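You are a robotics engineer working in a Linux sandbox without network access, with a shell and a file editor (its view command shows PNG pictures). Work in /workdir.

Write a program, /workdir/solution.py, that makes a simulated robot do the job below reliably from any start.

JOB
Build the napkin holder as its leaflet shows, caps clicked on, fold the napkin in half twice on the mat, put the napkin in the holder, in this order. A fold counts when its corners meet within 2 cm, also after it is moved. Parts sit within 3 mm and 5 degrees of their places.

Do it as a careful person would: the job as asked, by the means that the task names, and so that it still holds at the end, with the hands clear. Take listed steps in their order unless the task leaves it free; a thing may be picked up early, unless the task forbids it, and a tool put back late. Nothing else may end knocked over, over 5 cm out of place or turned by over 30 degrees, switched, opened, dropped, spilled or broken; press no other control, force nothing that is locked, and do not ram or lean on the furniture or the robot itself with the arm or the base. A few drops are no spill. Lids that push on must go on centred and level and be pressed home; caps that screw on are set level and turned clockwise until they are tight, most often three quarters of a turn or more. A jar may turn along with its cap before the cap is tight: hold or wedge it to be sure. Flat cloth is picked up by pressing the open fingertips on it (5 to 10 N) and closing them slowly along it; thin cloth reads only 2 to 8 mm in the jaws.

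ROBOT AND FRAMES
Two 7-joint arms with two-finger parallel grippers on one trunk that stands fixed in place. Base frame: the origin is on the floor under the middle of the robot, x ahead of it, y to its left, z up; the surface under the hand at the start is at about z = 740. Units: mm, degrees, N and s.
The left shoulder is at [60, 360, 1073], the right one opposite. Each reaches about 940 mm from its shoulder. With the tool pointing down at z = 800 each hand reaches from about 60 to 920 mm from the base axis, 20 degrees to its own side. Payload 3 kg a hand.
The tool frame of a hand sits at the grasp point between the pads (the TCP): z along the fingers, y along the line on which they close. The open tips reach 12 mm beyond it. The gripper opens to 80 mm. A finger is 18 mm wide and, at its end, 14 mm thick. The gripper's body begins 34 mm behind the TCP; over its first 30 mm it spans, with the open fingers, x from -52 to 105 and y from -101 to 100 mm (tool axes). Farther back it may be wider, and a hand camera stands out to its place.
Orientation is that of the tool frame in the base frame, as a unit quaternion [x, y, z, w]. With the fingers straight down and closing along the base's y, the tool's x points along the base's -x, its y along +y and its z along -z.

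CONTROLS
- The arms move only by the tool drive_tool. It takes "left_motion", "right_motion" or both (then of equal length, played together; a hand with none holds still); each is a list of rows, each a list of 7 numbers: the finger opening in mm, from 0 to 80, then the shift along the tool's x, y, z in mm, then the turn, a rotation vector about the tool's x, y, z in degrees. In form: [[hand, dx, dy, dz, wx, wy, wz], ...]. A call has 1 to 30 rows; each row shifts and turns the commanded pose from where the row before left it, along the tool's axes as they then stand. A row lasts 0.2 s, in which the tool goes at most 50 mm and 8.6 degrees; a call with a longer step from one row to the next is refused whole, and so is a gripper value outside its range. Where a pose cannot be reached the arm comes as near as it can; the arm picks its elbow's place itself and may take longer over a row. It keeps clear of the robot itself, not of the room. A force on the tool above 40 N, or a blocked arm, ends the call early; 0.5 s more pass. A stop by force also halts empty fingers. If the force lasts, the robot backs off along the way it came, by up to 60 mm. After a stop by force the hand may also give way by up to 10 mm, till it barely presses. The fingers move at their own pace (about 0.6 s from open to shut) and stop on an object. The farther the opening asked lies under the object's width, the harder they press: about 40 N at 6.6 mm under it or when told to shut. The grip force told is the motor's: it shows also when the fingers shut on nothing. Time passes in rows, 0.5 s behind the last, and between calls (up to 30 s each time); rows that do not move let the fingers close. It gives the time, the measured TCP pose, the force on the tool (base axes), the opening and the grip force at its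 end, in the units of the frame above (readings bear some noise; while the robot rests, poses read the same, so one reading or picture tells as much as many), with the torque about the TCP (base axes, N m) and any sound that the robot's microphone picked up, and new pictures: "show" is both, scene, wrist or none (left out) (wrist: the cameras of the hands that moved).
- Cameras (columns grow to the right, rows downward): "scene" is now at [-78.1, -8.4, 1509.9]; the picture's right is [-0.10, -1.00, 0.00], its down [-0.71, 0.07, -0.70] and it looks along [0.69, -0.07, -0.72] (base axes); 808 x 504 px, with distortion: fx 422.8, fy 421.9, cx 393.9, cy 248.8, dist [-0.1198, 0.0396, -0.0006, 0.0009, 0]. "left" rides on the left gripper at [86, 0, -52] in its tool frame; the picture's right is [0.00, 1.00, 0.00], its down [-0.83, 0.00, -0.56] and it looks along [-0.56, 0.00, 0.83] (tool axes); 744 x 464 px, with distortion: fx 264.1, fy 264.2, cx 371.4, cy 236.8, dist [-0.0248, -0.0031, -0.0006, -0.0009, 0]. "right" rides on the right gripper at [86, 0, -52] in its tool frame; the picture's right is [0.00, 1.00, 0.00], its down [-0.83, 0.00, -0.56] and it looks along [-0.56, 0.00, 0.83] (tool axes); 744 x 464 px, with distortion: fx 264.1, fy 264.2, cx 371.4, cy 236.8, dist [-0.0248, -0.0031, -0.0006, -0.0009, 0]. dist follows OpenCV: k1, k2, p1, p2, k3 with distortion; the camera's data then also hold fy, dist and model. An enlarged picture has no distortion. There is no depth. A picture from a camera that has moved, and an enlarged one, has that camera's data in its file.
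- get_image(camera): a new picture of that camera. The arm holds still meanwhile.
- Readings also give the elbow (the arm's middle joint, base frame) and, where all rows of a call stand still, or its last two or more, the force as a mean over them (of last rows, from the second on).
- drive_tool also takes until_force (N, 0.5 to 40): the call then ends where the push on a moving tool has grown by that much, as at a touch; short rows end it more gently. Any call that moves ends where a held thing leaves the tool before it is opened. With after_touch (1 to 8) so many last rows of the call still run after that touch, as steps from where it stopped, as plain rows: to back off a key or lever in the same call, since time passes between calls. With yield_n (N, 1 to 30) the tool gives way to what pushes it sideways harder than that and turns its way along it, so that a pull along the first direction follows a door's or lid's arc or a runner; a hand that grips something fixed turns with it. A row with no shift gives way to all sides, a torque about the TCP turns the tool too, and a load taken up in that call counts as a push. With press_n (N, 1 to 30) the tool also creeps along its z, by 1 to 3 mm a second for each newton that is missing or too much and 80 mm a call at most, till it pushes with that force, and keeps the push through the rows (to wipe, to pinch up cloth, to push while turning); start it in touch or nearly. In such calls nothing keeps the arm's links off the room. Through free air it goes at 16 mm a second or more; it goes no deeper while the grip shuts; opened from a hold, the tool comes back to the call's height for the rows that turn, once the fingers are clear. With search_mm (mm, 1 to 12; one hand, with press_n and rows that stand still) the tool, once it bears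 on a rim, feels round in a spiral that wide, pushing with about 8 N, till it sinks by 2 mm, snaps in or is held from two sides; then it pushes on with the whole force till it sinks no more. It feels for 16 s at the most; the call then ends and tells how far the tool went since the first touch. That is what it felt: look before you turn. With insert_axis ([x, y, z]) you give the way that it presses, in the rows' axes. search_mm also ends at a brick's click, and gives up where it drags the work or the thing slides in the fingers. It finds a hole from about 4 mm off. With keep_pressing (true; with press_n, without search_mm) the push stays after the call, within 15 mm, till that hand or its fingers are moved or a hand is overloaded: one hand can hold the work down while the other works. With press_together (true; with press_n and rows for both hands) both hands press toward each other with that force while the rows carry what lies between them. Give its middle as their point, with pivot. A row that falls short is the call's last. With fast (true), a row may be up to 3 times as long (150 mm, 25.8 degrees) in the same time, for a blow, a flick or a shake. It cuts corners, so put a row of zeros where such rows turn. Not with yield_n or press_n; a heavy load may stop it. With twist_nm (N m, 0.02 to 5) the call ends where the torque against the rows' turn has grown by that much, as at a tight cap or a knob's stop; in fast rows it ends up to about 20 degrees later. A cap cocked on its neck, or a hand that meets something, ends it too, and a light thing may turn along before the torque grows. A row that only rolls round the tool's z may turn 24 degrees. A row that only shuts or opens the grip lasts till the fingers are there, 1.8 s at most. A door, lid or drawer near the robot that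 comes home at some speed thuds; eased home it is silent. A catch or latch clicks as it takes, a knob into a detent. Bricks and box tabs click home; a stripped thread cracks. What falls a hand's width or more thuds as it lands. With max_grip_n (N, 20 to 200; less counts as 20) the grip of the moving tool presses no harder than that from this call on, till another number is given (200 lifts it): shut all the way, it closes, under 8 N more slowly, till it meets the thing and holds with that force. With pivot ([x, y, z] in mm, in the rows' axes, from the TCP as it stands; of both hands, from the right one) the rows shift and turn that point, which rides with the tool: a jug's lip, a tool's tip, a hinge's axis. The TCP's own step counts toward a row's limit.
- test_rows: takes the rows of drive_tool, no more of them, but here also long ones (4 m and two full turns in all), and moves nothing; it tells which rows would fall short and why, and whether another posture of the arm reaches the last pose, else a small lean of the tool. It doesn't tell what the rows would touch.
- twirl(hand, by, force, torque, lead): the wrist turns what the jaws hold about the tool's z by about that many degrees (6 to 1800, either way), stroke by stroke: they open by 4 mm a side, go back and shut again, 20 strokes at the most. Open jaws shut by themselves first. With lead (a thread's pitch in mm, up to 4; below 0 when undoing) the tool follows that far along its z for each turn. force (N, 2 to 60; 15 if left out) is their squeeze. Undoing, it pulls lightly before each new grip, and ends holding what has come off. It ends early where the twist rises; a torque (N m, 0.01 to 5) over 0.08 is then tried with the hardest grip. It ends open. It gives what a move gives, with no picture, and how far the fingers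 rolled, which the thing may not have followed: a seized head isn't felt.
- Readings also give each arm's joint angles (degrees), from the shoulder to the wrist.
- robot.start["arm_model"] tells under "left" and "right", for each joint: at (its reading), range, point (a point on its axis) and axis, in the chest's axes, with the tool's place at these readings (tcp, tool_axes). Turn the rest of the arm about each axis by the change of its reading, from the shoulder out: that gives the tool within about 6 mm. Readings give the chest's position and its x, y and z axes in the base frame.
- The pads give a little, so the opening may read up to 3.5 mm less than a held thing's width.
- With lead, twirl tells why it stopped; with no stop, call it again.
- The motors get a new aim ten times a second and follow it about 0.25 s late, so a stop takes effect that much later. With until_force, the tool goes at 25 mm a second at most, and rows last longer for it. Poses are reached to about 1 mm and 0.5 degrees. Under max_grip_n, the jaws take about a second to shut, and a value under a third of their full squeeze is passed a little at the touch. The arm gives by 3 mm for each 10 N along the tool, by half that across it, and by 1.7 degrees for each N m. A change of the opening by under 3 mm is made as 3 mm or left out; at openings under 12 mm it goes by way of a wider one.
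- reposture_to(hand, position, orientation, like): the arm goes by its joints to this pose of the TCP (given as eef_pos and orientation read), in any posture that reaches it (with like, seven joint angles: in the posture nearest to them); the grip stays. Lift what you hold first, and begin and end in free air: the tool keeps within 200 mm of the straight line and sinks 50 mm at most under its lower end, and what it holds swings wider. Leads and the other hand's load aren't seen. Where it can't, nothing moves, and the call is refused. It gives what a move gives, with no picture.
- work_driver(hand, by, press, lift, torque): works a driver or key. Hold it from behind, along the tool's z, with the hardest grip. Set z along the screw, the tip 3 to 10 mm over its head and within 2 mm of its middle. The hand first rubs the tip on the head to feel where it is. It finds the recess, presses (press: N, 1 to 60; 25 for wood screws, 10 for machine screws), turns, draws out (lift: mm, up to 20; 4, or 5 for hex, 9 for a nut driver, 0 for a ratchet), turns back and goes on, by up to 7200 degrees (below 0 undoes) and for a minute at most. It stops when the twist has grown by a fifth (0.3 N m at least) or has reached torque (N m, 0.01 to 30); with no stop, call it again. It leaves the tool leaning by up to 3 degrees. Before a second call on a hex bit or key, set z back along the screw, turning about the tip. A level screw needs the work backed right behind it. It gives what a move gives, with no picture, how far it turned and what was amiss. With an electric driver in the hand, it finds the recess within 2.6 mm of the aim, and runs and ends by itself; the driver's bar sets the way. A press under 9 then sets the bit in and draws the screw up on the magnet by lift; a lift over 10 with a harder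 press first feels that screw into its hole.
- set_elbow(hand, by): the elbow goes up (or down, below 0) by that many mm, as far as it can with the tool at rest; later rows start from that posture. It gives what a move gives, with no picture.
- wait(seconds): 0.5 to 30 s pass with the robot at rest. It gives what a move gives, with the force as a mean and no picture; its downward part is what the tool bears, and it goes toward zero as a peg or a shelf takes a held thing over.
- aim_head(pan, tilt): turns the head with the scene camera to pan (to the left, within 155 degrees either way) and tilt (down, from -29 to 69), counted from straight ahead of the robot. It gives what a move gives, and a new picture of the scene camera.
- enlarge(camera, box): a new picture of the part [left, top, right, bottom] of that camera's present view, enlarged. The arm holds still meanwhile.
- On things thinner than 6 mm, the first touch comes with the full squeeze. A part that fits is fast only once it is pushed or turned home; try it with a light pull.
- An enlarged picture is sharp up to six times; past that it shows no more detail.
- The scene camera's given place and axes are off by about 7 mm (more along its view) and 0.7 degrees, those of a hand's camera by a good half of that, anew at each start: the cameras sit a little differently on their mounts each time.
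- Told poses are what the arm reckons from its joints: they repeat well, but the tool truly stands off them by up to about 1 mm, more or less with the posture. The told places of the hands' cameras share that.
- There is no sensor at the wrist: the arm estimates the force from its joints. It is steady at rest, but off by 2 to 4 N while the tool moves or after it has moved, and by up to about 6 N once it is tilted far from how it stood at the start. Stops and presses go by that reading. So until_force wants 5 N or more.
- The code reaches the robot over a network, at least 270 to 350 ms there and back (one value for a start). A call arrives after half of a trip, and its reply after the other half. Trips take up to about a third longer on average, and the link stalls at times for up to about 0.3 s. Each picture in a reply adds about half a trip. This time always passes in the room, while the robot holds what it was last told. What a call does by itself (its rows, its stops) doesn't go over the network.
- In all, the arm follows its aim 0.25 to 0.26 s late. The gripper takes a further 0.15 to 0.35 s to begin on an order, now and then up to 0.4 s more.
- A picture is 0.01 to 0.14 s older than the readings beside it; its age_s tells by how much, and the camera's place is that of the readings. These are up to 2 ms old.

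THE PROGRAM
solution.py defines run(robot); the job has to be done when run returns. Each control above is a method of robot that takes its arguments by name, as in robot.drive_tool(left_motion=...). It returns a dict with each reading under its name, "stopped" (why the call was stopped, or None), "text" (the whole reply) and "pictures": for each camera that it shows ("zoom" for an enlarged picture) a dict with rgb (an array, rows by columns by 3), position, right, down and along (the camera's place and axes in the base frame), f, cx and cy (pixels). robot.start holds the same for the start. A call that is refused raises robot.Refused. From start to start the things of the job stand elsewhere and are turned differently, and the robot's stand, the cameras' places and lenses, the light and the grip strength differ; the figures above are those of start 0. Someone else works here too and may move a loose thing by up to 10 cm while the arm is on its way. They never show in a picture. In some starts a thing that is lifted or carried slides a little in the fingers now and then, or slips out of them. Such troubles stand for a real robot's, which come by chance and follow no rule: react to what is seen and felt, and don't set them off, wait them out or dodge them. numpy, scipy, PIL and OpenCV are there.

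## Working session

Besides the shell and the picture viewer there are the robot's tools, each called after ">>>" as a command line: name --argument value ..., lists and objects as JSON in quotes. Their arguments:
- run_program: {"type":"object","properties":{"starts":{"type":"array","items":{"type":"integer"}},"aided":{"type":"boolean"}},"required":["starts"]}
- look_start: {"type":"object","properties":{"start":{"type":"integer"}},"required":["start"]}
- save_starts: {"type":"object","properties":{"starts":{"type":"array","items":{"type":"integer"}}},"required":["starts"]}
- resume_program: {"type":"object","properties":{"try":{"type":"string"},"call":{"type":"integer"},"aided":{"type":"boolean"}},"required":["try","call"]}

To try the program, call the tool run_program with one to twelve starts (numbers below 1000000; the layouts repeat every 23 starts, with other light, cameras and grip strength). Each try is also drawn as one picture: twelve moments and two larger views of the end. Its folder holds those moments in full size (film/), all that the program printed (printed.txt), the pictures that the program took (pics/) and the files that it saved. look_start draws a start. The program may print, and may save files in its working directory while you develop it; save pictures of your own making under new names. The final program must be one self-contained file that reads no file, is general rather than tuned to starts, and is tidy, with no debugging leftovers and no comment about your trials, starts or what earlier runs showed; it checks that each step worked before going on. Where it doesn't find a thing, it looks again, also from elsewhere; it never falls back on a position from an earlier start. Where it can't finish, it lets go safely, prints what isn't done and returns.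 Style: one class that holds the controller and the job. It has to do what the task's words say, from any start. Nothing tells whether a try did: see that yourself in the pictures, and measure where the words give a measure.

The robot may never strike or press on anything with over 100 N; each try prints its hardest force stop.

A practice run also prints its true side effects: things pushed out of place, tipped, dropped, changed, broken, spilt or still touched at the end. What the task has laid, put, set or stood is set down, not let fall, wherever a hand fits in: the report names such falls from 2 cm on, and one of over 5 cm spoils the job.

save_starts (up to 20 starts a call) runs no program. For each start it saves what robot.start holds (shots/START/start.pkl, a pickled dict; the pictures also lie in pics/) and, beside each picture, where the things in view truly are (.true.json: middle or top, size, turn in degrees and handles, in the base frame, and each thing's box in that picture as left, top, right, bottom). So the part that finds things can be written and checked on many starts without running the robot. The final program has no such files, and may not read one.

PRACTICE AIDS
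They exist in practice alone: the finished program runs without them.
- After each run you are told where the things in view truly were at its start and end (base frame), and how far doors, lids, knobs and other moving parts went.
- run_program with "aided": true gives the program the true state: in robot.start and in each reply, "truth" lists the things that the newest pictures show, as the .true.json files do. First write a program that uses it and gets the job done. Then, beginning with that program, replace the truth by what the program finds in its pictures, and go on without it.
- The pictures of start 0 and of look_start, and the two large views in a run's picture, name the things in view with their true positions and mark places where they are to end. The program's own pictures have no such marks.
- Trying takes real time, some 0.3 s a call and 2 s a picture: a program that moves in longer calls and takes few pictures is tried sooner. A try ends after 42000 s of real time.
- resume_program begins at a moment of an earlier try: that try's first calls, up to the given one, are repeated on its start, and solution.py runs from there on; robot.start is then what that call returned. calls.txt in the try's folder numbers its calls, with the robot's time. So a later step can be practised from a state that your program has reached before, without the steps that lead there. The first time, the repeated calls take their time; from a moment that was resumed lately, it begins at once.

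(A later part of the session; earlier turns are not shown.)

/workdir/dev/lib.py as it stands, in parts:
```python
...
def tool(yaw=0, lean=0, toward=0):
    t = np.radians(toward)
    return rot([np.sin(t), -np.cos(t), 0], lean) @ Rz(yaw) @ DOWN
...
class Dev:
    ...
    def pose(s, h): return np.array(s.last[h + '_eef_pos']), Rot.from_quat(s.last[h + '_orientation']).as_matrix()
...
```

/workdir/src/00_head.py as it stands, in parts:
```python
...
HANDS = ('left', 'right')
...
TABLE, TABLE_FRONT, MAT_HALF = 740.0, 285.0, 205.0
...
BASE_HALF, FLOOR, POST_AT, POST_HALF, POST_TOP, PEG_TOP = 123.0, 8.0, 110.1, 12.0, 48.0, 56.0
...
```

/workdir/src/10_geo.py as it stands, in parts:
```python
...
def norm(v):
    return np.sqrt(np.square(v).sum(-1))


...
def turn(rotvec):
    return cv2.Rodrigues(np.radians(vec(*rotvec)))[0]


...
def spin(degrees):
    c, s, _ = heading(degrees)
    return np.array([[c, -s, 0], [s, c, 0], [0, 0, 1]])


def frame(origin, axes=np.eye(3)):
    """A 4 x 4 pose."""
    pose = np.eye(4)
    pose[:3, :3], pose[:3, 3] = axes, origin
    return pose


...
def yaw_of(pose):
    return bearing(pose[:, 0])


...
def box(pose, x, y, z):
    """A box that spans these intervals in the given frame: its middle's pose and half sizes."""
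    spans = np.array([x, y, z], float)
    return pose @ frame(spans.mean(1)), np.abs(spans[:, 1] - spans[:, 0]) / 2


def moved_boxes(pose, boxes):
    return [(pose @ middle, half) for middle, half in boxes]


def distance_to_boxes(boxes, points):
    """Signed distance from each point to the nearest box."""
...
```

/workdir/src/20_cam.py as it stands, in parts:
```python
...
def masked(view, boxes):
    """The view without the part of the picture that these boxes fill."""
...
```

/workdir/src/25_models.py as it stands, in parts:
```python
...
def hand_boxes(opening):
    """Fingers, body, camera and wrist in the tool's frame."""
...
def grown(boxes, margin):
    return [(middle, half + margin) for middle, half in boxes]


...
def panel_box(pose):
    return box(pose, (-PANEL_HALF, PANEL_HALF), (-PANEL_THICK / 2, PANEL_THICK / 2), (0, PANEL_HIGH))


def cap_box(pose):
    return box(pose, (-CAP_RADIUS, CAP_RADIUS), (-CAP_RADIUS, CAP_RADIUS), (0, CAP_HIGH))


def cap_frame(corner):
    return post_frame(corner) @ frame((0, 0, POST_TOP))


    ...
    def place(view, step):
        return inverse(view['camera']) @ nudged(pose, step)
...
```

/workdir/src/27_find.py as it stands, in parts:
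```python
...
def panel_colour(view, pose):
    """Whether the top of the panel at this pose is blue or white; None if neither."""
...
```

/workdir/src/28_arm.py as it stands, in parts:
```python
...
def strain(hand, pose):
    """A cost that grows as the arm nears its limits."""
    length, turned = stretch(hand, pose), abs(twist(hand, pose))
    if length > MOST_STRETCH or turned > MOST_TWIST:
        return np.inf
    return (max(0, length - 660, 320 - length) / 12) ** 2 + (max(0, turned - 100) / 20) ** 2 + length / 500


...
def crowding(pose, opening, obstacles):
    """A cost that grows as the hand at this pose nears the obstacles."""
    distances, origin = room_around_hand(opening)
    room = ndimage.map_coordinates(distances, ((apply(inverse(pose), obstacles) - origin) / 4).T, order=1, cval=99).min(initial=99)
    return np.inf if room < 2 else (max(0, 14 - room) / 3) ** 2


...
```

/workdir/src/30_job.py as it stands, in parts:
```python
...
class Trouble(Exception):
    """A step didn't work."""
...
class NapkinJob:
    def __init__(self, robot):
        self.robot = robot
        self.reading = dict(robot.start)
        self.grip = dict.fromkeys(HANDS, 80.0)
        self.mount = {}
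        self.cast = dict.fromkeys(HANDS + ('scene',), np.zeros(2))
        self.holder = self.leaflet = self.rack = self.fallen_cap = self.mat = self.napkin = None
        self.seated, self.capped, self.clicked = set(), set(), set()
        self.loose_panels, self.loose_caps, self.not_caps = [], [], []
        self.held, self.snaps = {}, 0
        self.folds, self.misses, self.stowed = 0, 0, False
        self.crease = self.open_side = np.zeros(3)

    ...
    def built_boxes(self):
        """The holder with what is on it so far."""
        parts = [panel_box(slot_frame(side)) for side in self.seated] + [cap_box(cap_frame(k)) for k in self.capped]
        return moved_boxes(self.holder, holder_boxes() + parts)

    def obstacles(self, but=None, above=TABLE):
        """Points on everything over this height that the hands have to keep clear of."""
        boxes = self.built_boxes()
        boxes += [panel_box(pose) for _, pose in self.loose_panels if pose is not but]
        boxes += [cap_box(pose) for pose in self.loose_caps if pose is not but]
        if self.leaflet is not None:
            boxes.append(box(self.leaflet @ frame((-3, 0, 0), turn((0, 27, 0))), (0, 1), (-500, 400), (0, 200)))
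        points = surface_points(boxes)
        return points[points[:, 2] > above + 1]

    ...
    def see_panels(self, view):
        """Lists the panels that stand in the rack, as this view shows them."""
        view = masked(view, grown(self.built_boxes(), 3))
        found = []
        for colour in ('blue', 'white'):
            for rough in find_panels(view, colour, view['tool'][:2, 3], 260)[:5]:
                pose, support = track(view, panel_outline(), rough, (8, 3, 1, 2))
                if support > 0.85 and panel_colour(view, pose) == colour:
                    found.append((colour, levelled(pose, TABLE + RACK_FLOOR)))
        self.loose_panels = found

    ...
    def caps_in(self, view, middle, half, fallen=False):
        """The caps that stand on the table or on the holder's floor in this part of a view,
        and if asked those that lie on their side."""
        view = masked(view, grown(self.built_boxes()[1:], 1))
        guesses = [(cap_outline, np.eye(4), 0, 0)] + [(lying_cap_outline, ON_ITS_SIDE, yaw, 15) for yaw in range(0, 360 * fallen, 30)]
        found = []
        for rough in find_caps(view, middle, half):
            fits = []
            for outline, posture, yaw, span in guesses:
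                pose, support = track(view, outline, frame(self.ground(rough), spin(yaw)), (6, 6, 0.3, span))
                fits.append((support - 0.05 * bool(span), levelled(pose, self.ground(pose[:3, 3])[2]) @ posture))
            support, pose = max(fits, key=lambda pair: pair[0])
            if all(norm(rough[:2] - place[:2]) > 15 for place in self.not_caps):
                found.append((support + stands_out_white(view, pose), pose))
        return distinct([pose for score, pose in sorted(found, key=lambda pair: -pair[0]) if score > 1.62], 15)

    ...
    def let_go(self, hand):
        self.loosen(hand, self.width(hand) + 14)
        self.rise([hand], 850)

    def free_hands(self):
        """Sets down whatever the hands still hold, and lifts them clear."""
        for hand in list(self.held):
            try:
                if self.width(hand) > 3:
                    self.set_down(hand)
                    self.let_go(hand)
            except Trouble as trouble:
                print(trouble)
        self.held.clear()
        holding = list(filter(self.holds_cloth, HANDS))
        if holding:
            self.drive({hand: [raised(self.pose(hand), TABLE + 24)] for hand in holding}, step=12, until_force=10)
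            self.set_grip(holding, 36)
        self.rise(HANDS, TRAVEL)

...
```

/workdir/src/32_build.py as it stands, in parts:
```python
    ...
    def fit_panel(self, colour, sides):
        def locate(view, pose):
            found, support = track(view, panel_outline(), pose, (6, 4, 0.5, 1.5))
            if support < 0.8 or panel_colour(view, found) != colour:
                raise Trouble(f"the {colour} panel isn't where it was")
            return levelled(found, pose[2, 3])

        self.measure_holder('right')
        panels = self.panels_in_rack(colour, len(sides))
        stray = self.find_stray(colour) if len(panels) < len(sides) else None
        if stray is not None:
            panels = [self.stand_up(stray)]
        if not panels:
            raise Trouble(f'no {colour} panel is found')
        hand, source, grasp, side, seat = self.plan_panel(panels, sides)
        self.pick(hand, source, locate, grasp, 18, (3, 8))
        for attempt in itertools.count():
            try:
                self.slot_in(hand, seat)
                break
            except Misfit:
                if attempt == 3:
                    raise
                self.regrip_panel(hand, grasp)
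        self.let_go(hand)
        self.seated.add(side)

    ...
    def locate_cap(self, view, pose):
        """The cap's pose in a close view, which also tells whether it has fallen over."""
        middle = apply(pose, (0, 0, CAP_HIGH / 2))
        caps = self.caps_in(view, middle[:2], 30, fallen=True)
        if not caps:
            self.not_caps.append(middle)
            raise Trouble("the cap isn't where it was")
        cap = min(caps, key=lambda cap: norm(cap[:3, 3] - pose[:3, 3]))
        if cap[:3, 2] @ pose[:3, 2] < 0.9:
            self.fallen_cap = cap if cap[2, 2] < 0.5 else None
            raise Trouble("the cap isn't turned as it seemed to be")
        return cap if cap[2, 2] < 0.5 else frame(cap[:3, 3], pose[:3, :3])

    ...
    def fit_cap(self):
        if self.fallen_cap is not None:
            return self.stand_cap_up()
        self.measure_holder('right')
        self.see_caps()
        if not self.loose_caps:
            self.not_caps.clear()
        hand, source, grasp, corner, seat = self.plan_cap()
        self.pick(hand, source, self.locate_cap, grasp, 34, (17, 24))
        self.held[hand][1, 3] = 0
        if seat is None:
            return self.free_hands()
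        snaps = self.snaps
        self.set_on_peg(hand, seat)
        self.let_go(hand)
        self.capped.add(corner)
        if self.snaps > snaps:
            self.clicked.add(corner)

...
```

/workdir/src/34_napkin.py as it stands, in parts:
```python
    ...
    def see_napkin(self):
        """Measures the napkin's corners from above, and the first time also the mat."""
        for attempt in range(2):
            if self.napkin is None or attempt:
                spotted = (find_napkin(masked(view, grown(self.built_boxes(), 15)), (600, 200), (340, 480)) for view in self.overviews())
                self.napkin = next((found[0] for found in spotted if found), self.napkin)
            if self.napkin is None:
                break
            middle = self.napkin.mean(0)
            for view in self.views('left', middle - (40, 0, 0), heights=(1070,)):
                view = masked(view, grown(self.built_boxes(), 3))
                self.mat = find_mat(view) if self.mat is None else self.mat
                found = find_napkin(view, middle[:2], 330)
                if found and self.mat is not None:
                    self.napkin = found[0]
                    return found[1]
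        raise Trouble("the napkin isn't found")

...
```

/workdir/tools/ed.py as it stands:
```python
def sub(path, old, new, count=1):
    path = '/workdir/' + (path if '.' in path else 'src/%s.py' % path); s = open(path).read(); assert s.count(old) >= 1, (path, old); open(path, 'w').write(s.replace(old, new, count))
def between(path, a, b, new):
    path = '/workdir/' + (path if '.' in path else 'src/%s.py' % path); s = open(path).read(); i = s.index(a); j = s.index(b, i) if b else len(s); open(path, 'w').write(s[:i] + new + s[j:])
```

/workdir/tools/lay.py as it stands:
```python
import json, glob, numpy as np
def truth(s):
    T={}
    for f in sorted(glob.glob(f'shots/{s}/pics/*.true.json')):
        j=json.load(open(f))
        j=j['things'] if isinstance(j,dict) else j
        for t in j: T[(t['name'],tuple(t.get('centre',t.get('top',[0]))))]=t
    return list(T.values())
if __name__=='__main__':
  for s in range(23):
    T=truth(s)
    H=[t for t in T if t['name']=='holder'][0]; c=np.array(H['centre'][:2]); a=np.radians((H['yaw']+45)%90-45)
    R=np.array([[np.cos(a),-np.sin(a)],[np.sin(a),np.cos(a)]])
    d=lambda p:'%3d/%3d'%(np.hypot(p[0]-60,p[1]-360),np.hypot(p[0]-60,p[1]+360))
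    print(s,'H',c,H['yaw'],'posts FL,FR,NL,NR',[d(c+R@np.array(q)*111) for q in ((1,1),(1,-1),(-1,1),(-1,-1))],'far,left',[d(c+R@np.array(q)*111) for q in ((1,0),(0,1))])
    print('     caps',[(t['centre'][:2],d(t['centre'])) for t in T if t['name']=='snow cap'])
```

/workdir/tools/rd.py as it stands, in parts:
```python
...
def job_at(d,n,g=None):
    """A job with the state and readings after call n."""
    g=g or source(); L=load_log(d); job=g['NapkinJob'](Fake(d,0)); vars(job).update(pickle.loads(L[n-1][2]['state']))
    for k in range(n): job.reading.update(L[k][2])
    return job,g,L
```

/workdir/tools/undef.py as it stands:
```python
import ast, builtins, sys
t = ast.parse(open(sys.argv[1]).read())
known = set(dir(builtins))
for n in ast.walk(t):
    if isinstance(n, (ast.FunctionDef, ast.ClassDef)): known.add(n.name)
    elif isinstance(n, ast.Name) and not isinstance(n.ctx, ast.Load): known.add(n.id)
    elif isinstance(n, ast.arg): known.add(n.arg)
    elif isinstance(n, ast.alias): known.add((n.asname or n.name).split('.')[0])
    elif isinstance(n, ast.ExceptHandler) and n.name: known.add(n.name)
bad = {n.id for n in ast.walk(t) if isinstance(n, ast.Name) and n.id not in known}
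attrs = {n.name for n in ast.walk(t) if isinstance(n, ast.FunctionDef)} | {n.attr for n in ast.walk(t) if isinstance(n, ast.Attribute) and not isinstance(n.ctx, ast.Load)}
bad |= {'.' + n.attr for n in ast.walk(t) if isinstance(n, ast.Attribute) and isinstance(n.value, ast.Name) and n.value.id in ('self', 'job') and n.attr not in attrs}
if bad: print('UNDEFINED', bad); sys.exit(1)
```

```bash
cd /workdir; cat tools/rd.py; cat dev/spy.py; cat dev/m6.py; cat dev/lay.py; cat tools/summ.sh; cat dev.sh mk.sh
```

```text
from replay import *
def readings(L):
    R=[];cur={}
    for l in L: cur=dict(cur,**l[2]); R.append(cur)
    return R
def job_at(d,n,g=None):
    """A job with the state and readings after call n."""
    g=g or source(); L=load_log(d); job=g['NapkinJob'](Fake(d,0)); vars(job).update(pickle.loads(L[n-1][2]['state']))
    for k in range(n): job.reading.update(L[k][2])
    return job,g,L


# ---- development spy
import sys as _sys, pickle as _pickle, traceback as _tb, time as _time
np.set_printoptions(precision=2, suppress=True, linewidth=220)
_LOG = []; _JOB = []; _TXT = open('spy.txt', 'w')
def note(*a): print('#%d' % len(_LOG), *a, file=_TXT, flush=True)
class Spy:
    def __init__(s, r): s._r = r; s.start = r.start; s.Refused = r.Refused; s.truth = r.start.get('truth')
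    def __getattr__(s, name):
        def f(**k):
            r = getattr(s._r, name)(**k)
            st = [fr.name for fr in _tb.extract_stack()[:-1] if fr.name not in ('call', '<genexpr>', '<lambda>', 'run', '<module>', 'persist')]
            d = {a: b for a, b in r.items() if a != 'pictures'}
            d['cams'] = {c: {a: b for a, b in p.items() if a != 'rgb'} for c, p in (r.get('pictures') or {}).items()}
            d['state'] = _pickle.dumps({a: b for a, b in vars(_JOB[0]).items() if a not in ('robot', 'reading', 'dev') and not callable(b)})
            _LOG.append((name, k, d, st[-4:]))
            if r.get('truth'): s.truth = r['truth']
            hs = [h for h in HANDS if h + '_motion' in k or k.get('camera') == h]
            o = ' '.join('%s=%s' % (a, b) for a, b in k.items() if 'motion' not in a and a != 'insert_axis')
            note('>'.join([x for x in st if x not in ('drive', 'move', 'look', 'hold_still')][-2:]), o, *['%s %s w%.1f F%s' % (h[0], r[h + '_eef_pos'], r[h + '_width'], np.round(r[h + '_contact_force']).astype(int).tolist()) for h in hs if h + '_eef_pos' in r], *(['STOP', r['stopped']] if r.get('stopped') else []), *(['HEARD', r['heard']] if r.get('heard') else []))
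            return r
        return f
_track = track
def track(view, outline, pose, spans, tilt=0.0):
    P, sup = _track(view, outline, pose, spans, tilt)
    caller = _sys._getframe(1).f_code.co_name
    if caller not in ('caps_in', 'see_panels'):
        e = inverse(pose) @ P; note('   track', caller, 'sup %.2f' % sup, 'step', np.r_[e[:3, 3], rotvec_of(e[:3, :3])])
    return P, sup
_Trouble_init = Trouble.__init__
def _ti(self, *a): Exception.__init__(self, *a); note('   TROUBLE', *a)
Trouble.__init__ = _ti
def run(robot):
    job = NapkinJob(Spy(robot)); _pickle.dump({a: b for a, b in robot.start.items() if a != 'pictures'}, open('start.pkl', 'wb'))
    _JOB.append(job)
    try:
        (main if 'main' in globals() else NapkinJob.run)(job)
    except Exception:
        print(_tb.format_exc()[-900:])
    _pickle.dump(_LOG, open('log.pkl', 'wb'))
    print('calls', len(_LOG), 'time %.0f' % job.reading['time'])
def restore(job, run, call):
    L = _pickle.load(open('/workdir/runs/%s/log.pkl' % run, 'rb')); vars(job).update(_pickle.loads(L[call - 1][2]['state']))
def things(job, name): return [t for t in job.robot.truth if t['name'] == name and 'centre' in t]
def my_start():
    import os, re
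    try: return int(re.search(r'start(\d+)', os.getcwd()).group(1))
    except Exception: return -1
def watch2(job):
    job.dev = []
    def corners_now():
        job.call('get_image', camera='left'); t = things(job, 'napkin')
        return (np.array(t[0]['own_corners'], float), t[0]['top_z'] - TABLE) if t else (None, 0)
    def spread_now(release=None, way=1):
        C, top = corners_now()
        if C is None: return 'unseen'
        D = sorted(norm(a - b) for a, b in itertools.combinations(C, 2)); X = way * apply(inverse(release), C)[:, 0]
        return 'e%d top%d x%s' % (D[1] if job.folds < 1 else D[-1], top, np.round(X).astype(int).tolist())
    def wrap_(name, after):
        f = getattr(job, name)
        def g(*a, **k):
            n = len(_LOG); r = f(*a, **k); job.dev.append(after(n, a, r)); return r
        setattr(job, name, g)
    W = lambda: '/'.join('%.1f,%d' % (job.width(h), job.reading[h + '_finger_force']) for h in HANDS)
    wrap_('drag', lambda n, a, r: 'drag'); wrap_('pinch_two_layers', lambda n, a, r: 'pinch@%d %s' % (n, W())); wrap_('take_crease', lambda n, a, r: 'take@%d %s' % (n, W()))
    last = []
    wrap_('lay_cloth', lambda n, a, r: last.append(a) or '')
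    for nm in ('fold', 'stow'): wrap_(nm, lambda n, a, r: 'LAID[%d,y%d] %s |' % (last[-1][3], yaw_of(last[-1][2]), 'z%d ' % last[-1][4][-1][1] + spread_now(last[-1][2], last[-1][3])))
    edge = edge_offset
    def edge2(*a): r = edge(*a); job.dev.append('%s' % (None if r is None else round(r)) if r is None or abs(r) > 7 else ''); return r
    globals()['edge_offset'] = edge2
    def hung(n, a, r):
        if a[0][-1][2] < 170: return ''
        if len(a[0]) == 2 or not job.folds: return ''
        C, _ = corners_now(); return 'H%s' % np.round(job.pose('left')[2, 3] - C[:, 2]).astype(int).tolist() if C is not None else ''
    wrap_('move_pair', hung)
    wrap_('see_napkin', lambda n, a, r: 'see(%.2f %s)' % (r, 'x'.join('%d' % norm(b - c) for c, b in sides_of(job.napkin))) if job.dev and job.dev[-1][:4] == 'LAID' else '')
    arch = room_under_arch
    def arch2(*a): r = arch(*a); job.dev.append('arch%d' % r); return r
    globals()['room_under_arch'] = arch2
    def ti(self, *a): Exception.__init__(self, *a); note('   TROUBLE', *a); job.dev.append('!%s#%d' % (a[0].replace('the ', '').replace('a move was stopped: stopped in ', '')[:34], len(_LOG)))
    Trouble.__init__ = ti
    wrap_('set_on_peg', lambda n, a, r: 'peg%d' % (len(_LOG) - n)); wrap_('click_on', lambda n, a, r: 'clk%d' % (len(_LOG) - n))
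    wrap_('stand_up', lambda n, a, r: 'STOOD@%d' % len(_LOG))
    def stray(n, a, r):
        if r is None: return 'nostray@%d' % n
        c = apply(r, (0, 0, 19.5)); t = min(things(job, 'lettered panel') + things(job, 'snowflake panel'), key=lambda t: norm(t['centre'] - c))
        return 'stray@%d(%s tilt%d/%d)' % (n, np.round(c - t['centre']).astype(int).tolist(), np.degrees(np.arccos(r[2, 2])), t['tilt'])
    wrap_('find_stray', stray)
def verdict(job):
    job.travel({'right': within_reach('right', tool(at(job.holder[:3, 3], 1000) - (40, 0, 0), 0))}); job.call('get_image', camera='right')
    caps = [int(t['centre'][2]) for t in things(job, 'snow cap')]; P = things(job, 'lettered panel') + things(job, 'snowflake panel')
    return 'caps%s panels%s' % (caps, [(int(t['centre'][2]), int(t['tilt'])) for t in P if t['centre'][2] != 768 or t['tilt'] > 1])
def drop_test(job):
    rng = np.random.default_rng(my_start()); line_up = job.line_up; done = set()
    def drop(hand, goal):
        a = job.pose(hand); t = rng.uniform(0.2, 1.0); p = way_point(hand, a) * (1 - t) + way_point(hand, goal) * t
        job.travel({hand: frame(at(p, rng.choice((850, 900))), turn(p[4:]) @ spin(p[3]) @ DOWN)}); job.set_grip([hand], job.width(hand) + 20); job.call('wait', seconds=2)
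    def line_up2(hand, shape, above, *a):
        key = len(job.seated)
        if key not in done:
            done.add(key); drop(hand, job.holder @ above @ inverse(job.held[hand])); raise Trouble('DROP')
        return line_up(hand, shape, above, *a)
    job.line_up = line_up2
    job.survey()
    for colour, sides in (('blue', {1, 3}), ('white', {0, 2})):
        job.persist(lambda: job.fit_panel(colour, sides - job.seated), lambda: sides <= job.seated, 6)
    job.dev.append('PANELS@%d' % len(_LOG))
    def peg(hand, seat): drop(hand, job.holder @ seat @ inverse(job.held[hand])); raise Trouble('CAPDROP')
    job.set_on_peg = peg
    try: job.persist(job.fit_cap, lambda: False, 4)
    except Trouble: pass
    job.see_caps(); job.dev.append(str([(t['centre'], t['tilt']) for t in things(job, 'snow cap')]).replace('.0', ''))
def main(job):
    watch2(job); b = job.build
    def build(): b(); job.dev.append('BUILT@%d' % len(_LOG))
    job.build = build
    try: drop_test(job) if 1000 <= my_start() < 2000 else job.run()
    except Trouble: pass
    finally:
        try: job.dev.append(verdict(job))
        finally: open('summary.txt', 'w').write(' '.join(x for x in job.dev if x).replace(', ', ','))
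I = lambda a: str(np.round(a).astype(int).tolist()).replace(' ', '')
def corners(job, g=np.eye(4), cams=('left', 'right', 'scene')):
    for cam in cams:
        job.call('get_image', camera=cam); t = things(job, 'napkin')
        if t: break
    t = t[0]; job.top = t['top_z'] - g[2, 3]; return apply(inverse(g), np.array(t['own_corners'], float))
def spread(Z): return max(norm(a - b) for a in Z for b in Z)
START = ((255, 178), (238, 161))
PATHS = dict(A=MAT_PATH,
  B=START + ((180, 145), (140, 110), (95, 70), (55, 35), (35, 20)) + DRAG,
  C=START + ((200, 140), (160, 100), (120, 60), (90, 32), (70, 18), (60, 16), (24, 16), (3, 16), (0, 19)),
  D=START + ((180, 145), (140, 110), (95, 70), (55, 35), (35, 23), (24, 20), (0, 20)),
  E=START + ((200, 140), (160, 100), (120, 60), (90, 34), (70, 24), (24, 20), (0, 19)))
def trial(job, release, way, half, name, out, zoom=False):
    st = [(release, way * a, z) for a, z in PATHS[name]]
    job.move_pair(st[:1], half, step=18); job.hold_still(HANDS, 3); Z = corners(job, release); out.append('\n  %s H%s' % (name, I(178 - Z[:, 2])))
    job.move_pair([s for s in st[1:] if abs(s[1]) > 25], half, step=12, tolerance=8); Z = corners(job, release); out.append('x' + I(Z[:, 0] * way))
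    job.move_pair([s for s in st[1:] if abs(s[1]) <= 25], half, step=6, tolerance=8); Z = corners(job, release)
    out.append('e%d x%s ' % (spread(Z), I(Z[:, 0] * way)) + ' '.join('w%.1f F%d z%.0f' % (job.width(h), job.reading[h + '_contact_force'][2], job.pose(h)[2, 3]) for h in HANDS))
    if zoom: job.call('enlarge', camera='right', box=[272, 190, 472, 340])
#!/bin/bash
for f in /workdir/runs/$1_*/summary.txt; do echo "$(basename $(dirname $f) | sed 's/.*start//'): $(cat $f)"; done
#!/bin/bash
cd /workdir; cat src/*.py dev/spy.py "$@" > solution.py; python tools/undef.py solution.py
#!/bin/bash
cat "$@" > /workdir/solution.py
```

```bash
cd /workdir/tools; cat > t304.py <<'E'
from rd import *
job,g,L=job_at('/workdir/runs/203_start304',156)
globals().update({k:v for k,v in g.items() if not k.startswith('__')})
np.set_printoptions(precision=1,suppress=True,linewidth=200)
print('holder',job.holder[:3,3],yaw_of(job.holder),'capped',job.capped,'leaflet',job.leaflet[:3,3],yaw_of(job.leaflet))
print([c[:3,3] for c in job.loose_caps])
def ways(place,obst):
    obst=obst[norm(obst-place)<260]
    for hand in HANDS:
        out=[]
        for lean,hi in itertools.product((0,12,-12,18,-18,24,-24,30,-30),(0,3)):
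            grasp=tool((0,0,14.3+abs(lean)/9+hi),0,lean)
            P=[frame(place,spin(y))@grasp for y in range(-180,180,10)]
            S=np.array([strain(hand,p) for p in P]); C=np.array([crowding(p,34,obst) for p in P])
            out.append('%d/%d:%d,%d,%d'%(lean,hi,np.isfinite(S).sum(),np.isfinite(C).sum(),np.isfinite(S+C).sum()))
        print('  ',hand,' '.join(out))
for c in job.loose_caps:
    print('cap',c[:3,3]); ways(c[:3,3],job.obstacles(but=c,above=c[2,3]))
for k in set(range(4))-job.capped:
    p=(job.holder@cap_frame(k))[:3,3]; print('post',p); ways(p,job.obstacles(above=TABLE+PEG_TOP))
for t in L[155][2].get('truth',[]): print(t)
E
python t304.py | cut -c1-330
```

```text
holder [ 641.4 -104.1  740. ] 96.49987285395595 capped {0, 1} leaflet [ 850.2 -115.3  740. ] 2.574499199221026e-13
[]
post [ 763.3 -201.   788. ]
   left 0/0:0,36,0 0/3:0,36,0 12/0:0,36,0 12/3:0,36,0 -12/0:0,36,0 -12/3:0,36,0 18/0:0,36,0 18/3:0,36,0 -18/0:0,36,0 -18/3:0,36,0 24/0:0,31,0 24/3:0,31,0 -24/0:0,36,0 -24/3:0,36,0 30/0:0,29,0 30/3:0,29,0 -30/0:0,36,0 -30/3:0,36,0
   right 0/0:29,36,29 0/3:29,36,29 12/0:29,36,29 12/3:29,36,29 -12/0:29,36,29 -12/3:29,36,29 18/0:29,36,29 18/3:29,36,29 -18/0:29,36,29 -18/3:29,36,29 24/0:24,31,24 24/3:24,31,24 -24/0:21,36,21 -24/3:21,36,21 30/0:22,29,22 30/3:22,29,22 -30/0:18,36,18 -30/3:18,36,18
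post [738.3  17.8 788. ]
   left 0/0:29,36,29 0/3:29,36,29 12/0:24,36,24 12/3:24,36,24 -12/0:20,36,20 -12/3:20,36,20 18/0:22,36,22 18/3:22,36,22 -18/0:16,36,16 -18/3:16,36,16 24/0:21,36,21 24/3:21,36,21 -24/0:15,36,15 -24/3:15,36,15 30/0:20,36,20 30/3:20,36,20 -30/0:13,36,13 -30/3:13,36,13
   right 0/0:30,36,30 0/3:30,36,30 12/0:21,36,21 12/3:21,36,21 -12/0:15,36,15 -12/3:15,36,15 18/0:20,36,20 18/3:20,36,20 -18/0:14,36,14 -18/3:14,36,14 24/0:19,36,19 24/3:19,36,19 -24/0:13,36,13 -24/3:13,36,13 30/0:19,36,19 30/3:19,36,19 -30/0:13,36,13 -30/3:13,36,13
{'name': 'holder', 'centre': [641.0, -104.0, 768.0], 'size': [246.0, 246.0, 56.0], 'yaw': -83.0, 'tilt': 0, 'foot_top_z': [740.0, 796.0]}
{'name': 'snowflake panel', 'centre': [629.0, 5.0, 768.0], 'size': [206.0, 6.0, 39.0], 'yaw': 7.0, 'tilt': 0, 'foot_top_z': [748.0, 787.0]}
{'name': 'lettered panel', 'centre': [751.0, -92.0, 768.0], 'size': [206.0, 6.0, 39.0], 'yaw': 97.0, 'tilt': 0, 'foot_top_z': [748.0, 787.0]}
{'name': 'snowflake panel', 'centre': [654.0, -214.0, 768.0], 'size': [206.0, 6.0, 39.0], 'yaw': 7.0, 'tilt': 0, 'foot_top_z': [748.0, 787.0]}
{'name': 'lettered panel', 'centre': [532.0, -117.0, 768.0], 'size': [206.0, 6.0, 39.0], 'yaw': 96.0, 'tilt': 0, 'foot_top_z': [748.0, 787.0]}
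{'name': 'snow cap', 'centre': [520.0, -8.0, 798.0], 'size': [22.0, 22.0, 20.0], 'yaw': -77.0, 'tilt': 0, 'foot_top_z': [788.0, 808.0]}
{'name': 'snow cap', 'centre': [545.0, -226.0, 798.0], 'size': [22.0, 22.0, 20.0], 'yaw': -160.0, 'tilt': 0, 'foot_top_z': [788.0, 808.0]}
{'name': 'snow cap', 'centre': [813.0, -125.0, 750.0], 'size': [22.0, 22.0, 20.0], 'yaw': -93.0, 'tilt': 0, 'foot_top_z': [740.0, 760.0]}
{'name': 'snow cap', 'centre': [798.0, -356.0, 750.0], 'size': [22.0, 22.0, 20.0], 'yaw': 149.0, 'tilt': 0, 'foot_top_z': [740.0, 760.0]}
{'name': 'napkin', 'centre': [652.0, 278.0, 741.0], 'corners': [[472.0, 123.0, 741.0], [808.0, 105.0, 741.0], [831.0, 424.0, 741.0], [496.0, 456.0, 741.0]], 'top_z': 751.0, 'own_corners': [[496.0, 456.0, 741.0], [472.0, 123.0, 741.0], [808.0, 105.0, 741.0], [831.0, 424.0, 741.0]], 'lies_open': 0.98}
{'name': 'mat', 'top': [710.0, 260.0, 740.0], 'size': [410.0, 410.0], 'yaw': 90.0}
{'name': 'holder', 'top': [641.0, -104.0, 748.0], 'size': [206.0, 206.0], 'yaw': 97.0}
{'name': 'napkin holder leaflet', 'centre': [944.0, -165.0, 873.0], 'size': [420.0, 193.0, 265.0], 'yaw': -90.0, 'tilt': 0, 'foot_top_z': [740.0, 1005.0]}
{'name': 'star ornament pack', 'centre': [550.0, 760.0, 778.0], 'size': [44.0, 18.0, 76.0], 'yaw': -90.0, 'tilt': 0, 'foot_top_z': [740.0, 816.0]}
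{'name': 'snowflake ornament pack', 'centre': [650.0, 760.0, 778.0], 'size': [44.0, 18.0, 76.0], 'yaw': -84.0, 'tilt': 0, 'foot_top_z': [740.0, 816.0]}
{'name': 'panel rest', 'centre': [641.0, -341.0, 748.0], 'size': [136.0, 160.0, 16.0], 'yaw': -99.0, 'tilt': 0, 'foot_top_z': [740.0, 756.0]}
```

```bash
cd /workdir; cat runs/203_start304/summary.txt | cut -c1-700; echo; sed -n '/^#118 /,/^#160 /p' runs/203_start304/spy.txt | cut -c1-150 | head -70; ls runs/203_start304
```

```text
peg5 clk5 peg7 clk8 !no cap can be brought to a post#156 !no cap can be brought to a post#160 !no cap can be brought to a post#164 !no cap can be brought to a post#168 !no cap can be brought to a post#172 !no cap can be brought to a post#176 !no cap can be brought to a post#180 !no cap can be brought to a post#184 !no cap can be brought to a post#188 !no cap can be brought to a post#192 !no cap can be brought to a post#196 !no cap can be brought to a post#200 !no cap can be brought to a post#204 !no cap can be brought to a post#208 !no cap can be brought to a post#212 !no cap can be brought to a post#216 !no cap can be brought to a post#220 !no cap can be brought to a post#224 !no cap can be

#118 let_go>rise  r [519.2, -6.3, 849.4] w34.3 F[0, 1, -1]
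#119 click_on>travel  r [520.0, -4.5, 850.5] w0.0 F[0, 0, 0]
#120 g>click_on camera=right
#120    track track_holder sup 0.96 step [-0.8  -0.01  0.06 -0.02  0.   -0.12]
#121 g>click_on  r [519.7, -5.6, 828.4] w0.0 F[-1, 0, -1]
#122 g>click_on until_force=27 r [520.2, -4.6, 819.6] w0.0 F[-1, 1, 2] STOP stopped in row 20 (right hand): the force on the tool changed by as much a
#123 click_on>rise  r [520.6, -6.1, 848.7] w0.0 F[-1, 1, -1]
#124 views>travel  r [622.2, -105.4, 929.7] w0.0 F[-2, 0, 0]
#125 measure_holder>views camera=right
#125    track track_holder sup 0.93 step [ 1.55 -1.65 -0.65 -0.15 -0.05  0.1 ]
#126 views>travel  r [746.2, -102.7, 949.7] w0.0 F[-1, 0, 0]
#127 see_caps>views camera=right
#128 park>travel  r [478.4, -699.5, 1019.9] w0.0 F[0, 0, 0]
#129 park>swing_elbow hand=right position=[478.4, -699.5, 1019.9] orientation=[0.002, 1.0, 0.002, -0.002] like=[-49.55672049330916, 35.0, 15.0, 124.1,
#130 pick>travel  l [815.2, 41.5, 835.7] w33.8 F[0, 0, 0]
#131 fit_cap>pick camera=left
#132 fit_cap>pick  l [816.1, 42.9, 821.0] w33.8 F[-1, 0, 0]
#133 fit_cap>pick until_force=9 l [815.1, 41.8, 757.8] w33.8 F[-1, 1, 0]
#134 take>set_grip  l [815.1, 41.7, 757.9] w20.8 F[-1, 0, 0]
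#135 pick>rise  l [814.5, 42.2, 849.6] w20.8 F[-1, 0, 0]
#136 line_up>travel  l [544.0, -222.2, 849.1] w20.0 F[-1, -1, 0]
#137 set_on_peg>line_up camera=left
#137    track track_holder sup 0.90 step [-0.1   0.36  0.13 -0.12  0.02  0.11]
#138 line_up>travel  l [543.6, -223.7, 818.6] w20.0 F[-1, 0, 1]
#139 set_on_peg>line_up camera=left
#139    track track_holder sup 0.81 step [ 0.22  0.52  0.48 -0.09 -0.05  0.22]
#140 g>set_on_peg until_force=7 l [544.3, -223.9, 814.6] w20.0 F[-1, 0, 2] STOP stopped in row 8 (left hand): the force on the tool changed by as much
#141 g>set_on_peg  l [543.2, -225.5, 813.4] w20.0 F[-1, 0, 0]
#142 g>set_on_peg until_force=7 l [543.4, -225.2, 808.5] w20.0 F[-1, 0, 1] STOP stopped in row 6 (left hand): the force on the tool changed by as much
#143 loosen>set_grip  l [543.4, -225.1, 808.4] w34.0 F[-1, 0, 0]
#144 let_go>rise  l [542.4, -225.0, 849.1] w34.0 F[-1, 0, 0]
#145 park>travel  l [475.3, 700.0, 1016.9] w34.0 F[-1, 0, 0]
#146 park>travel  l [479.5, 700.2, 1020.1] w34.0 F[-1, 1, 2]
#147 park>swing_elbow hand=left position=[479.5, 700.2, 1020.1] orientation=[0.001, 1.0, 0.0, -0.001] like=[-49.5408577581554, 35.0, 15.0, 124.0, -9.0
#148 click_on>travel  r [544.7, -223.7, 849.6] w0.0 F[-2, 0, -1]
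#149 g>click_on camera=right
#149    track track_holder sup 0.96 step [-2.41  0.37 -0.5  -0.16 -0.15  0.16]
#150 g>click_on  r [543.8, -226.7, 828.0] w0.0 F[-2, 0, 0]
#151 g>click_on until_force=27 r [544.4, -226.6, 819.9] w0.0 F[-1, 0, 3] STOP stopped in row 19 (right hand): the force on the tool changed by as much
#152 click_on>rise  r [543.8, -226.9, 849.2] w0.0 F[-1, 0, -2]
#153 views>travel  r [621.9, -106.7, 929.6] w0.0 F[-1, 0, 0]
#154 measure_holder>views camera=right
#154    track track_holder sup 0.94 step [ 0.63 -0.27 -0.56 -0.14 -0.07  0.03]
#155 views>travel  r [746.1, -105.3, 950.2] w0.0 F[-1, 0, -1]
#156 see_caps>views camera=right
#156    TROUBLE no cap can be brought to a post
#157 views>travel  r [621.8, -105.6, 930.5] w0.0 F[-1, 0, -1]
#158 measure_holder>views camera=right
#158    track track_holder sup 0.93 step [ 0.07  0.12 -0.55 -0.13 -0.04 -0.  ]
#159 views>travel  r [745.6, -104.3, 949.5] w0.0 F[0, 0, -2]
#160 see_caps>views camera=right
calls.txt
film.png
log.pkl
printed.txt
solution.py
spy.txt
start.pkl
summary.txt
```

```bash
cd /workdir/tools; sed -i "s/203_start304',156/203_start304',157/; /^for t in L/d; s/^for k in set(range(4))-job.capped:/for k in ():/" t304.py; python t304.py | cut -c1-330
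```

```text
holder [ 641.4 -104.1  740. ] 96.49987285395595 capped {0, 1} leaflet [ 850.2 -103.5  740. ] 0.02483459849231926
[array([ 813. , -124.7,  740. ]), array([ 797.6, -355.7,  740. ])]
cap [ 813.  -124.7  740. ]
   left 0/0:0,1,0 0/3:0,1,0 12/0:0,0,0 12/3:0,0,0 -12/0:0,0,0 -12/3:0,0,0 18/0:0,0,0 18/3:0,0,0 -18/0:0,0,0 -18/3:0,0,0 24/0:0,0,0 24/3:0,0,0 -24/0:0,0,0 -24/3:0,0,0 30/0:0,0,0 30/3:0,0,0 -30/0:0,0,0 -30/3:0,0,0
   right 0/0:0,1,0 0/3:0,1,0 12/0:16,0,0 12/3:16,0,0 -12/0:9,0,0 -12/3:9,0,0 18/0:16,0,0 18/3:16,0,0 -18/0:9,0,0 -18/3:9,0,0 24/0:16,0,0 24/3:16,0,0 -24/0:9,0,0 -24/3:9,0,0 30/0:16,0,0 30/3:16,0,0 -30/0:9,0,0 -30/3:9,0,0
cap [ 797.6 -355.7  740. ]
   left 0/0:0,0,0 0/3:0,0,0 12/0:0,0,0 12/3:0,0,0 -12/0:0,0,0 -12/3:0,0,0 18/0:0,0,0 18/3:0,0,0 -18/0:0,0,0 -18/3:0,0,0 24/0:0,0,0 24/3:0,0,0 -24/0:0,0,0 -24/3:0,0,0 30/0:0,0,0 30/3:0,0,0 -30/0:0,0,0 -30/3:0,0,0
   right 0/0:30,0,0 0/3:30,0,0 12/0:30,0,0 12/3:30,0,0 -12/0:30,0,0 -12/3:30,0,0 18/0:24,0,0 18/3:24,0,0 -18/0:21,0,0 -18/3:21,0,0 24/0:22,0,0 24/3:23,0,0 -24/0:17,0,0 -24/3:18,0,0 30/0:22,0,0 30/3:22,0,0 -30/0:17,0,0 -30/3:17,0,0
```

```bash
cd /workdir/tools; cat >> t304.py <<'E'
print([(n,p[:3,3],yaw_of(p)) for n,p in job.loose_panels])
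for c in job.loose_caps:
    O=job.obstacles(but=c,above=c[2,3])
    for y in (0,90,180,-90):
        p=frame(c[:3,3],spin(y))@tool((0,0,14.3),0); d=distance_to_boxes(moved_boxes(p,hand_boxes(34)),O); print(y,d.min().round(1),O[d.argmin()])
print(job.leaflet)
E
python t304.py | tail -14 | cut -c1-200
```

```text
   right 0/0:30,0,0 0/3:30,0,0 12/0:30,0,0 12/3:30,0,0 -12/0:30,0,0 -12/3:30,0,0 18/0:24,0,0 18/3:24,0,0 -18/0:21,0,0 -18/3:21,0,0 24/0:22,0,0 24/3:23,0,0 -24/0:17,0,0 -24/3:18,0,0 30/0:22,0,0 30/3:22
[('white', array([ 648.9, -288.9,  744. ]), np.float64(-9.151775326337914)), ('white', array([ 809.5, -272.3,  744. ]), np.float64(-90.07757792763539))]
0 1.6 [ 806.7 -169.3  767.4]
90 -18.8 [ 897.  -133.6  835.5]
180 -5.9 [ 889.1 -133.6  822.2]
-90 -18.8 [ 897.  -133.6  835.5]
0 -2.2 [ 806.4 -375.3  775.2]
90 -12.9 [ 879.6 -364.6  801.2]
180 -11.5 [ 886.6 -364.6  814.9]
-90 -12.9 [ 879.6 -364.6  801.2]
[[   1.    -0.     0.   850.2]
 [   0.     1.     0.  -103.5]
 [   0.     0.     1.   740. ]
 [   0.     0.     0.     1. ]]
```

```bash
cd /workdir/tools; cat > e.py <<'E'
from ed import *
sub('30_job', """        boxes = self.built_boxes()
        boxes += [panel_box(pose) for _, pose in self.loose_panels if pose is not but]
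        boxes += [cap_box(pose) for pose in self.loose_caps if pose is not but]
        if self.leaflet is not None:
            boxes.append(box(self.leaflet @ frame((-3, 0, 0), turn((0, 27, 0))), (0, 1), (-500, 400), (0, 200)))
""", """        boxes = self.built_boxes() + self.leaflet_boxes()
        boxes += [panel_box(pose) for _, pose in self.loose_panels if pose is not but]
        boxes += [cap_box(pose) for pose in self.loose_caps if pose is not but]
""")
sub('30_job', """    def obstacles(self, but""", """    def leaflet_boxes(self):
        if self.leaflet is None:
            return []
        return [box(self.leaflet @ frame((-3, 0, 0), turn((0, 27, 0))), (0, 1), (-500, 400), (0, 200))]

    def obstacles(self, but""")
sub('30_job', """        view = masked(view, grown(self.built_boxes(), 3))
        found = []
        for colour in ('blue', 'white'):""", """        view = masked(view, grown(self.built_boxes(), 3) + self.leaflet_boxes())
        found = []
        for colour in ('blue', 'white'):""")
sub('30_job', """                if support > 0.85 and panel_colour(view, pose) == colour:
""", """                doubted = any(norm(pose[:2, 3] - place[:2]) < 12 for place in self.doubts)
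                if support > 0.85 and panel_colour(view, pose) == colour and not doubted:
""")
sub('30_job', "self.loose_panels, self.loose_caps, self.not_caps = [], [], []", "self.loose_panels, self.loose_caps, self.doubts = [], [], []")
sub('30_job', "for place in self.not_caps", "for place in self.doubts")
sub('32_build', "self.not_caps.append(middle)", "self.doubts.append(middle)")
sub('32_build', "self.not_caps.clear()", "self.doubts.clear()")
sub('32_build', """            if support < 0.8 or panel_colour(view, found) != colour:
""", """            if support < 0.8 or panel_colour(view, found) != colour:
                self.doubts.append(pose[:3, 3])
""")
sub('32_build', """        if not panels:
            raise Trouble(f'no {colour} panel is found')""", """        if not panels:
            self.doubts.clear()
            raise Trouble(f'no {colour} panel is found')""")
sub('32_build', """        self.let_go(hand)
        self.seated.add(side)
""", """        self.let_go(hand)
        self.seated.add(side)
        self.loose_panels, self.doubts = [], []
""")
E
python e.py; cd ..; ./dev.sh dev/m6.py dev/lay.py
```

```text
(no output)
```

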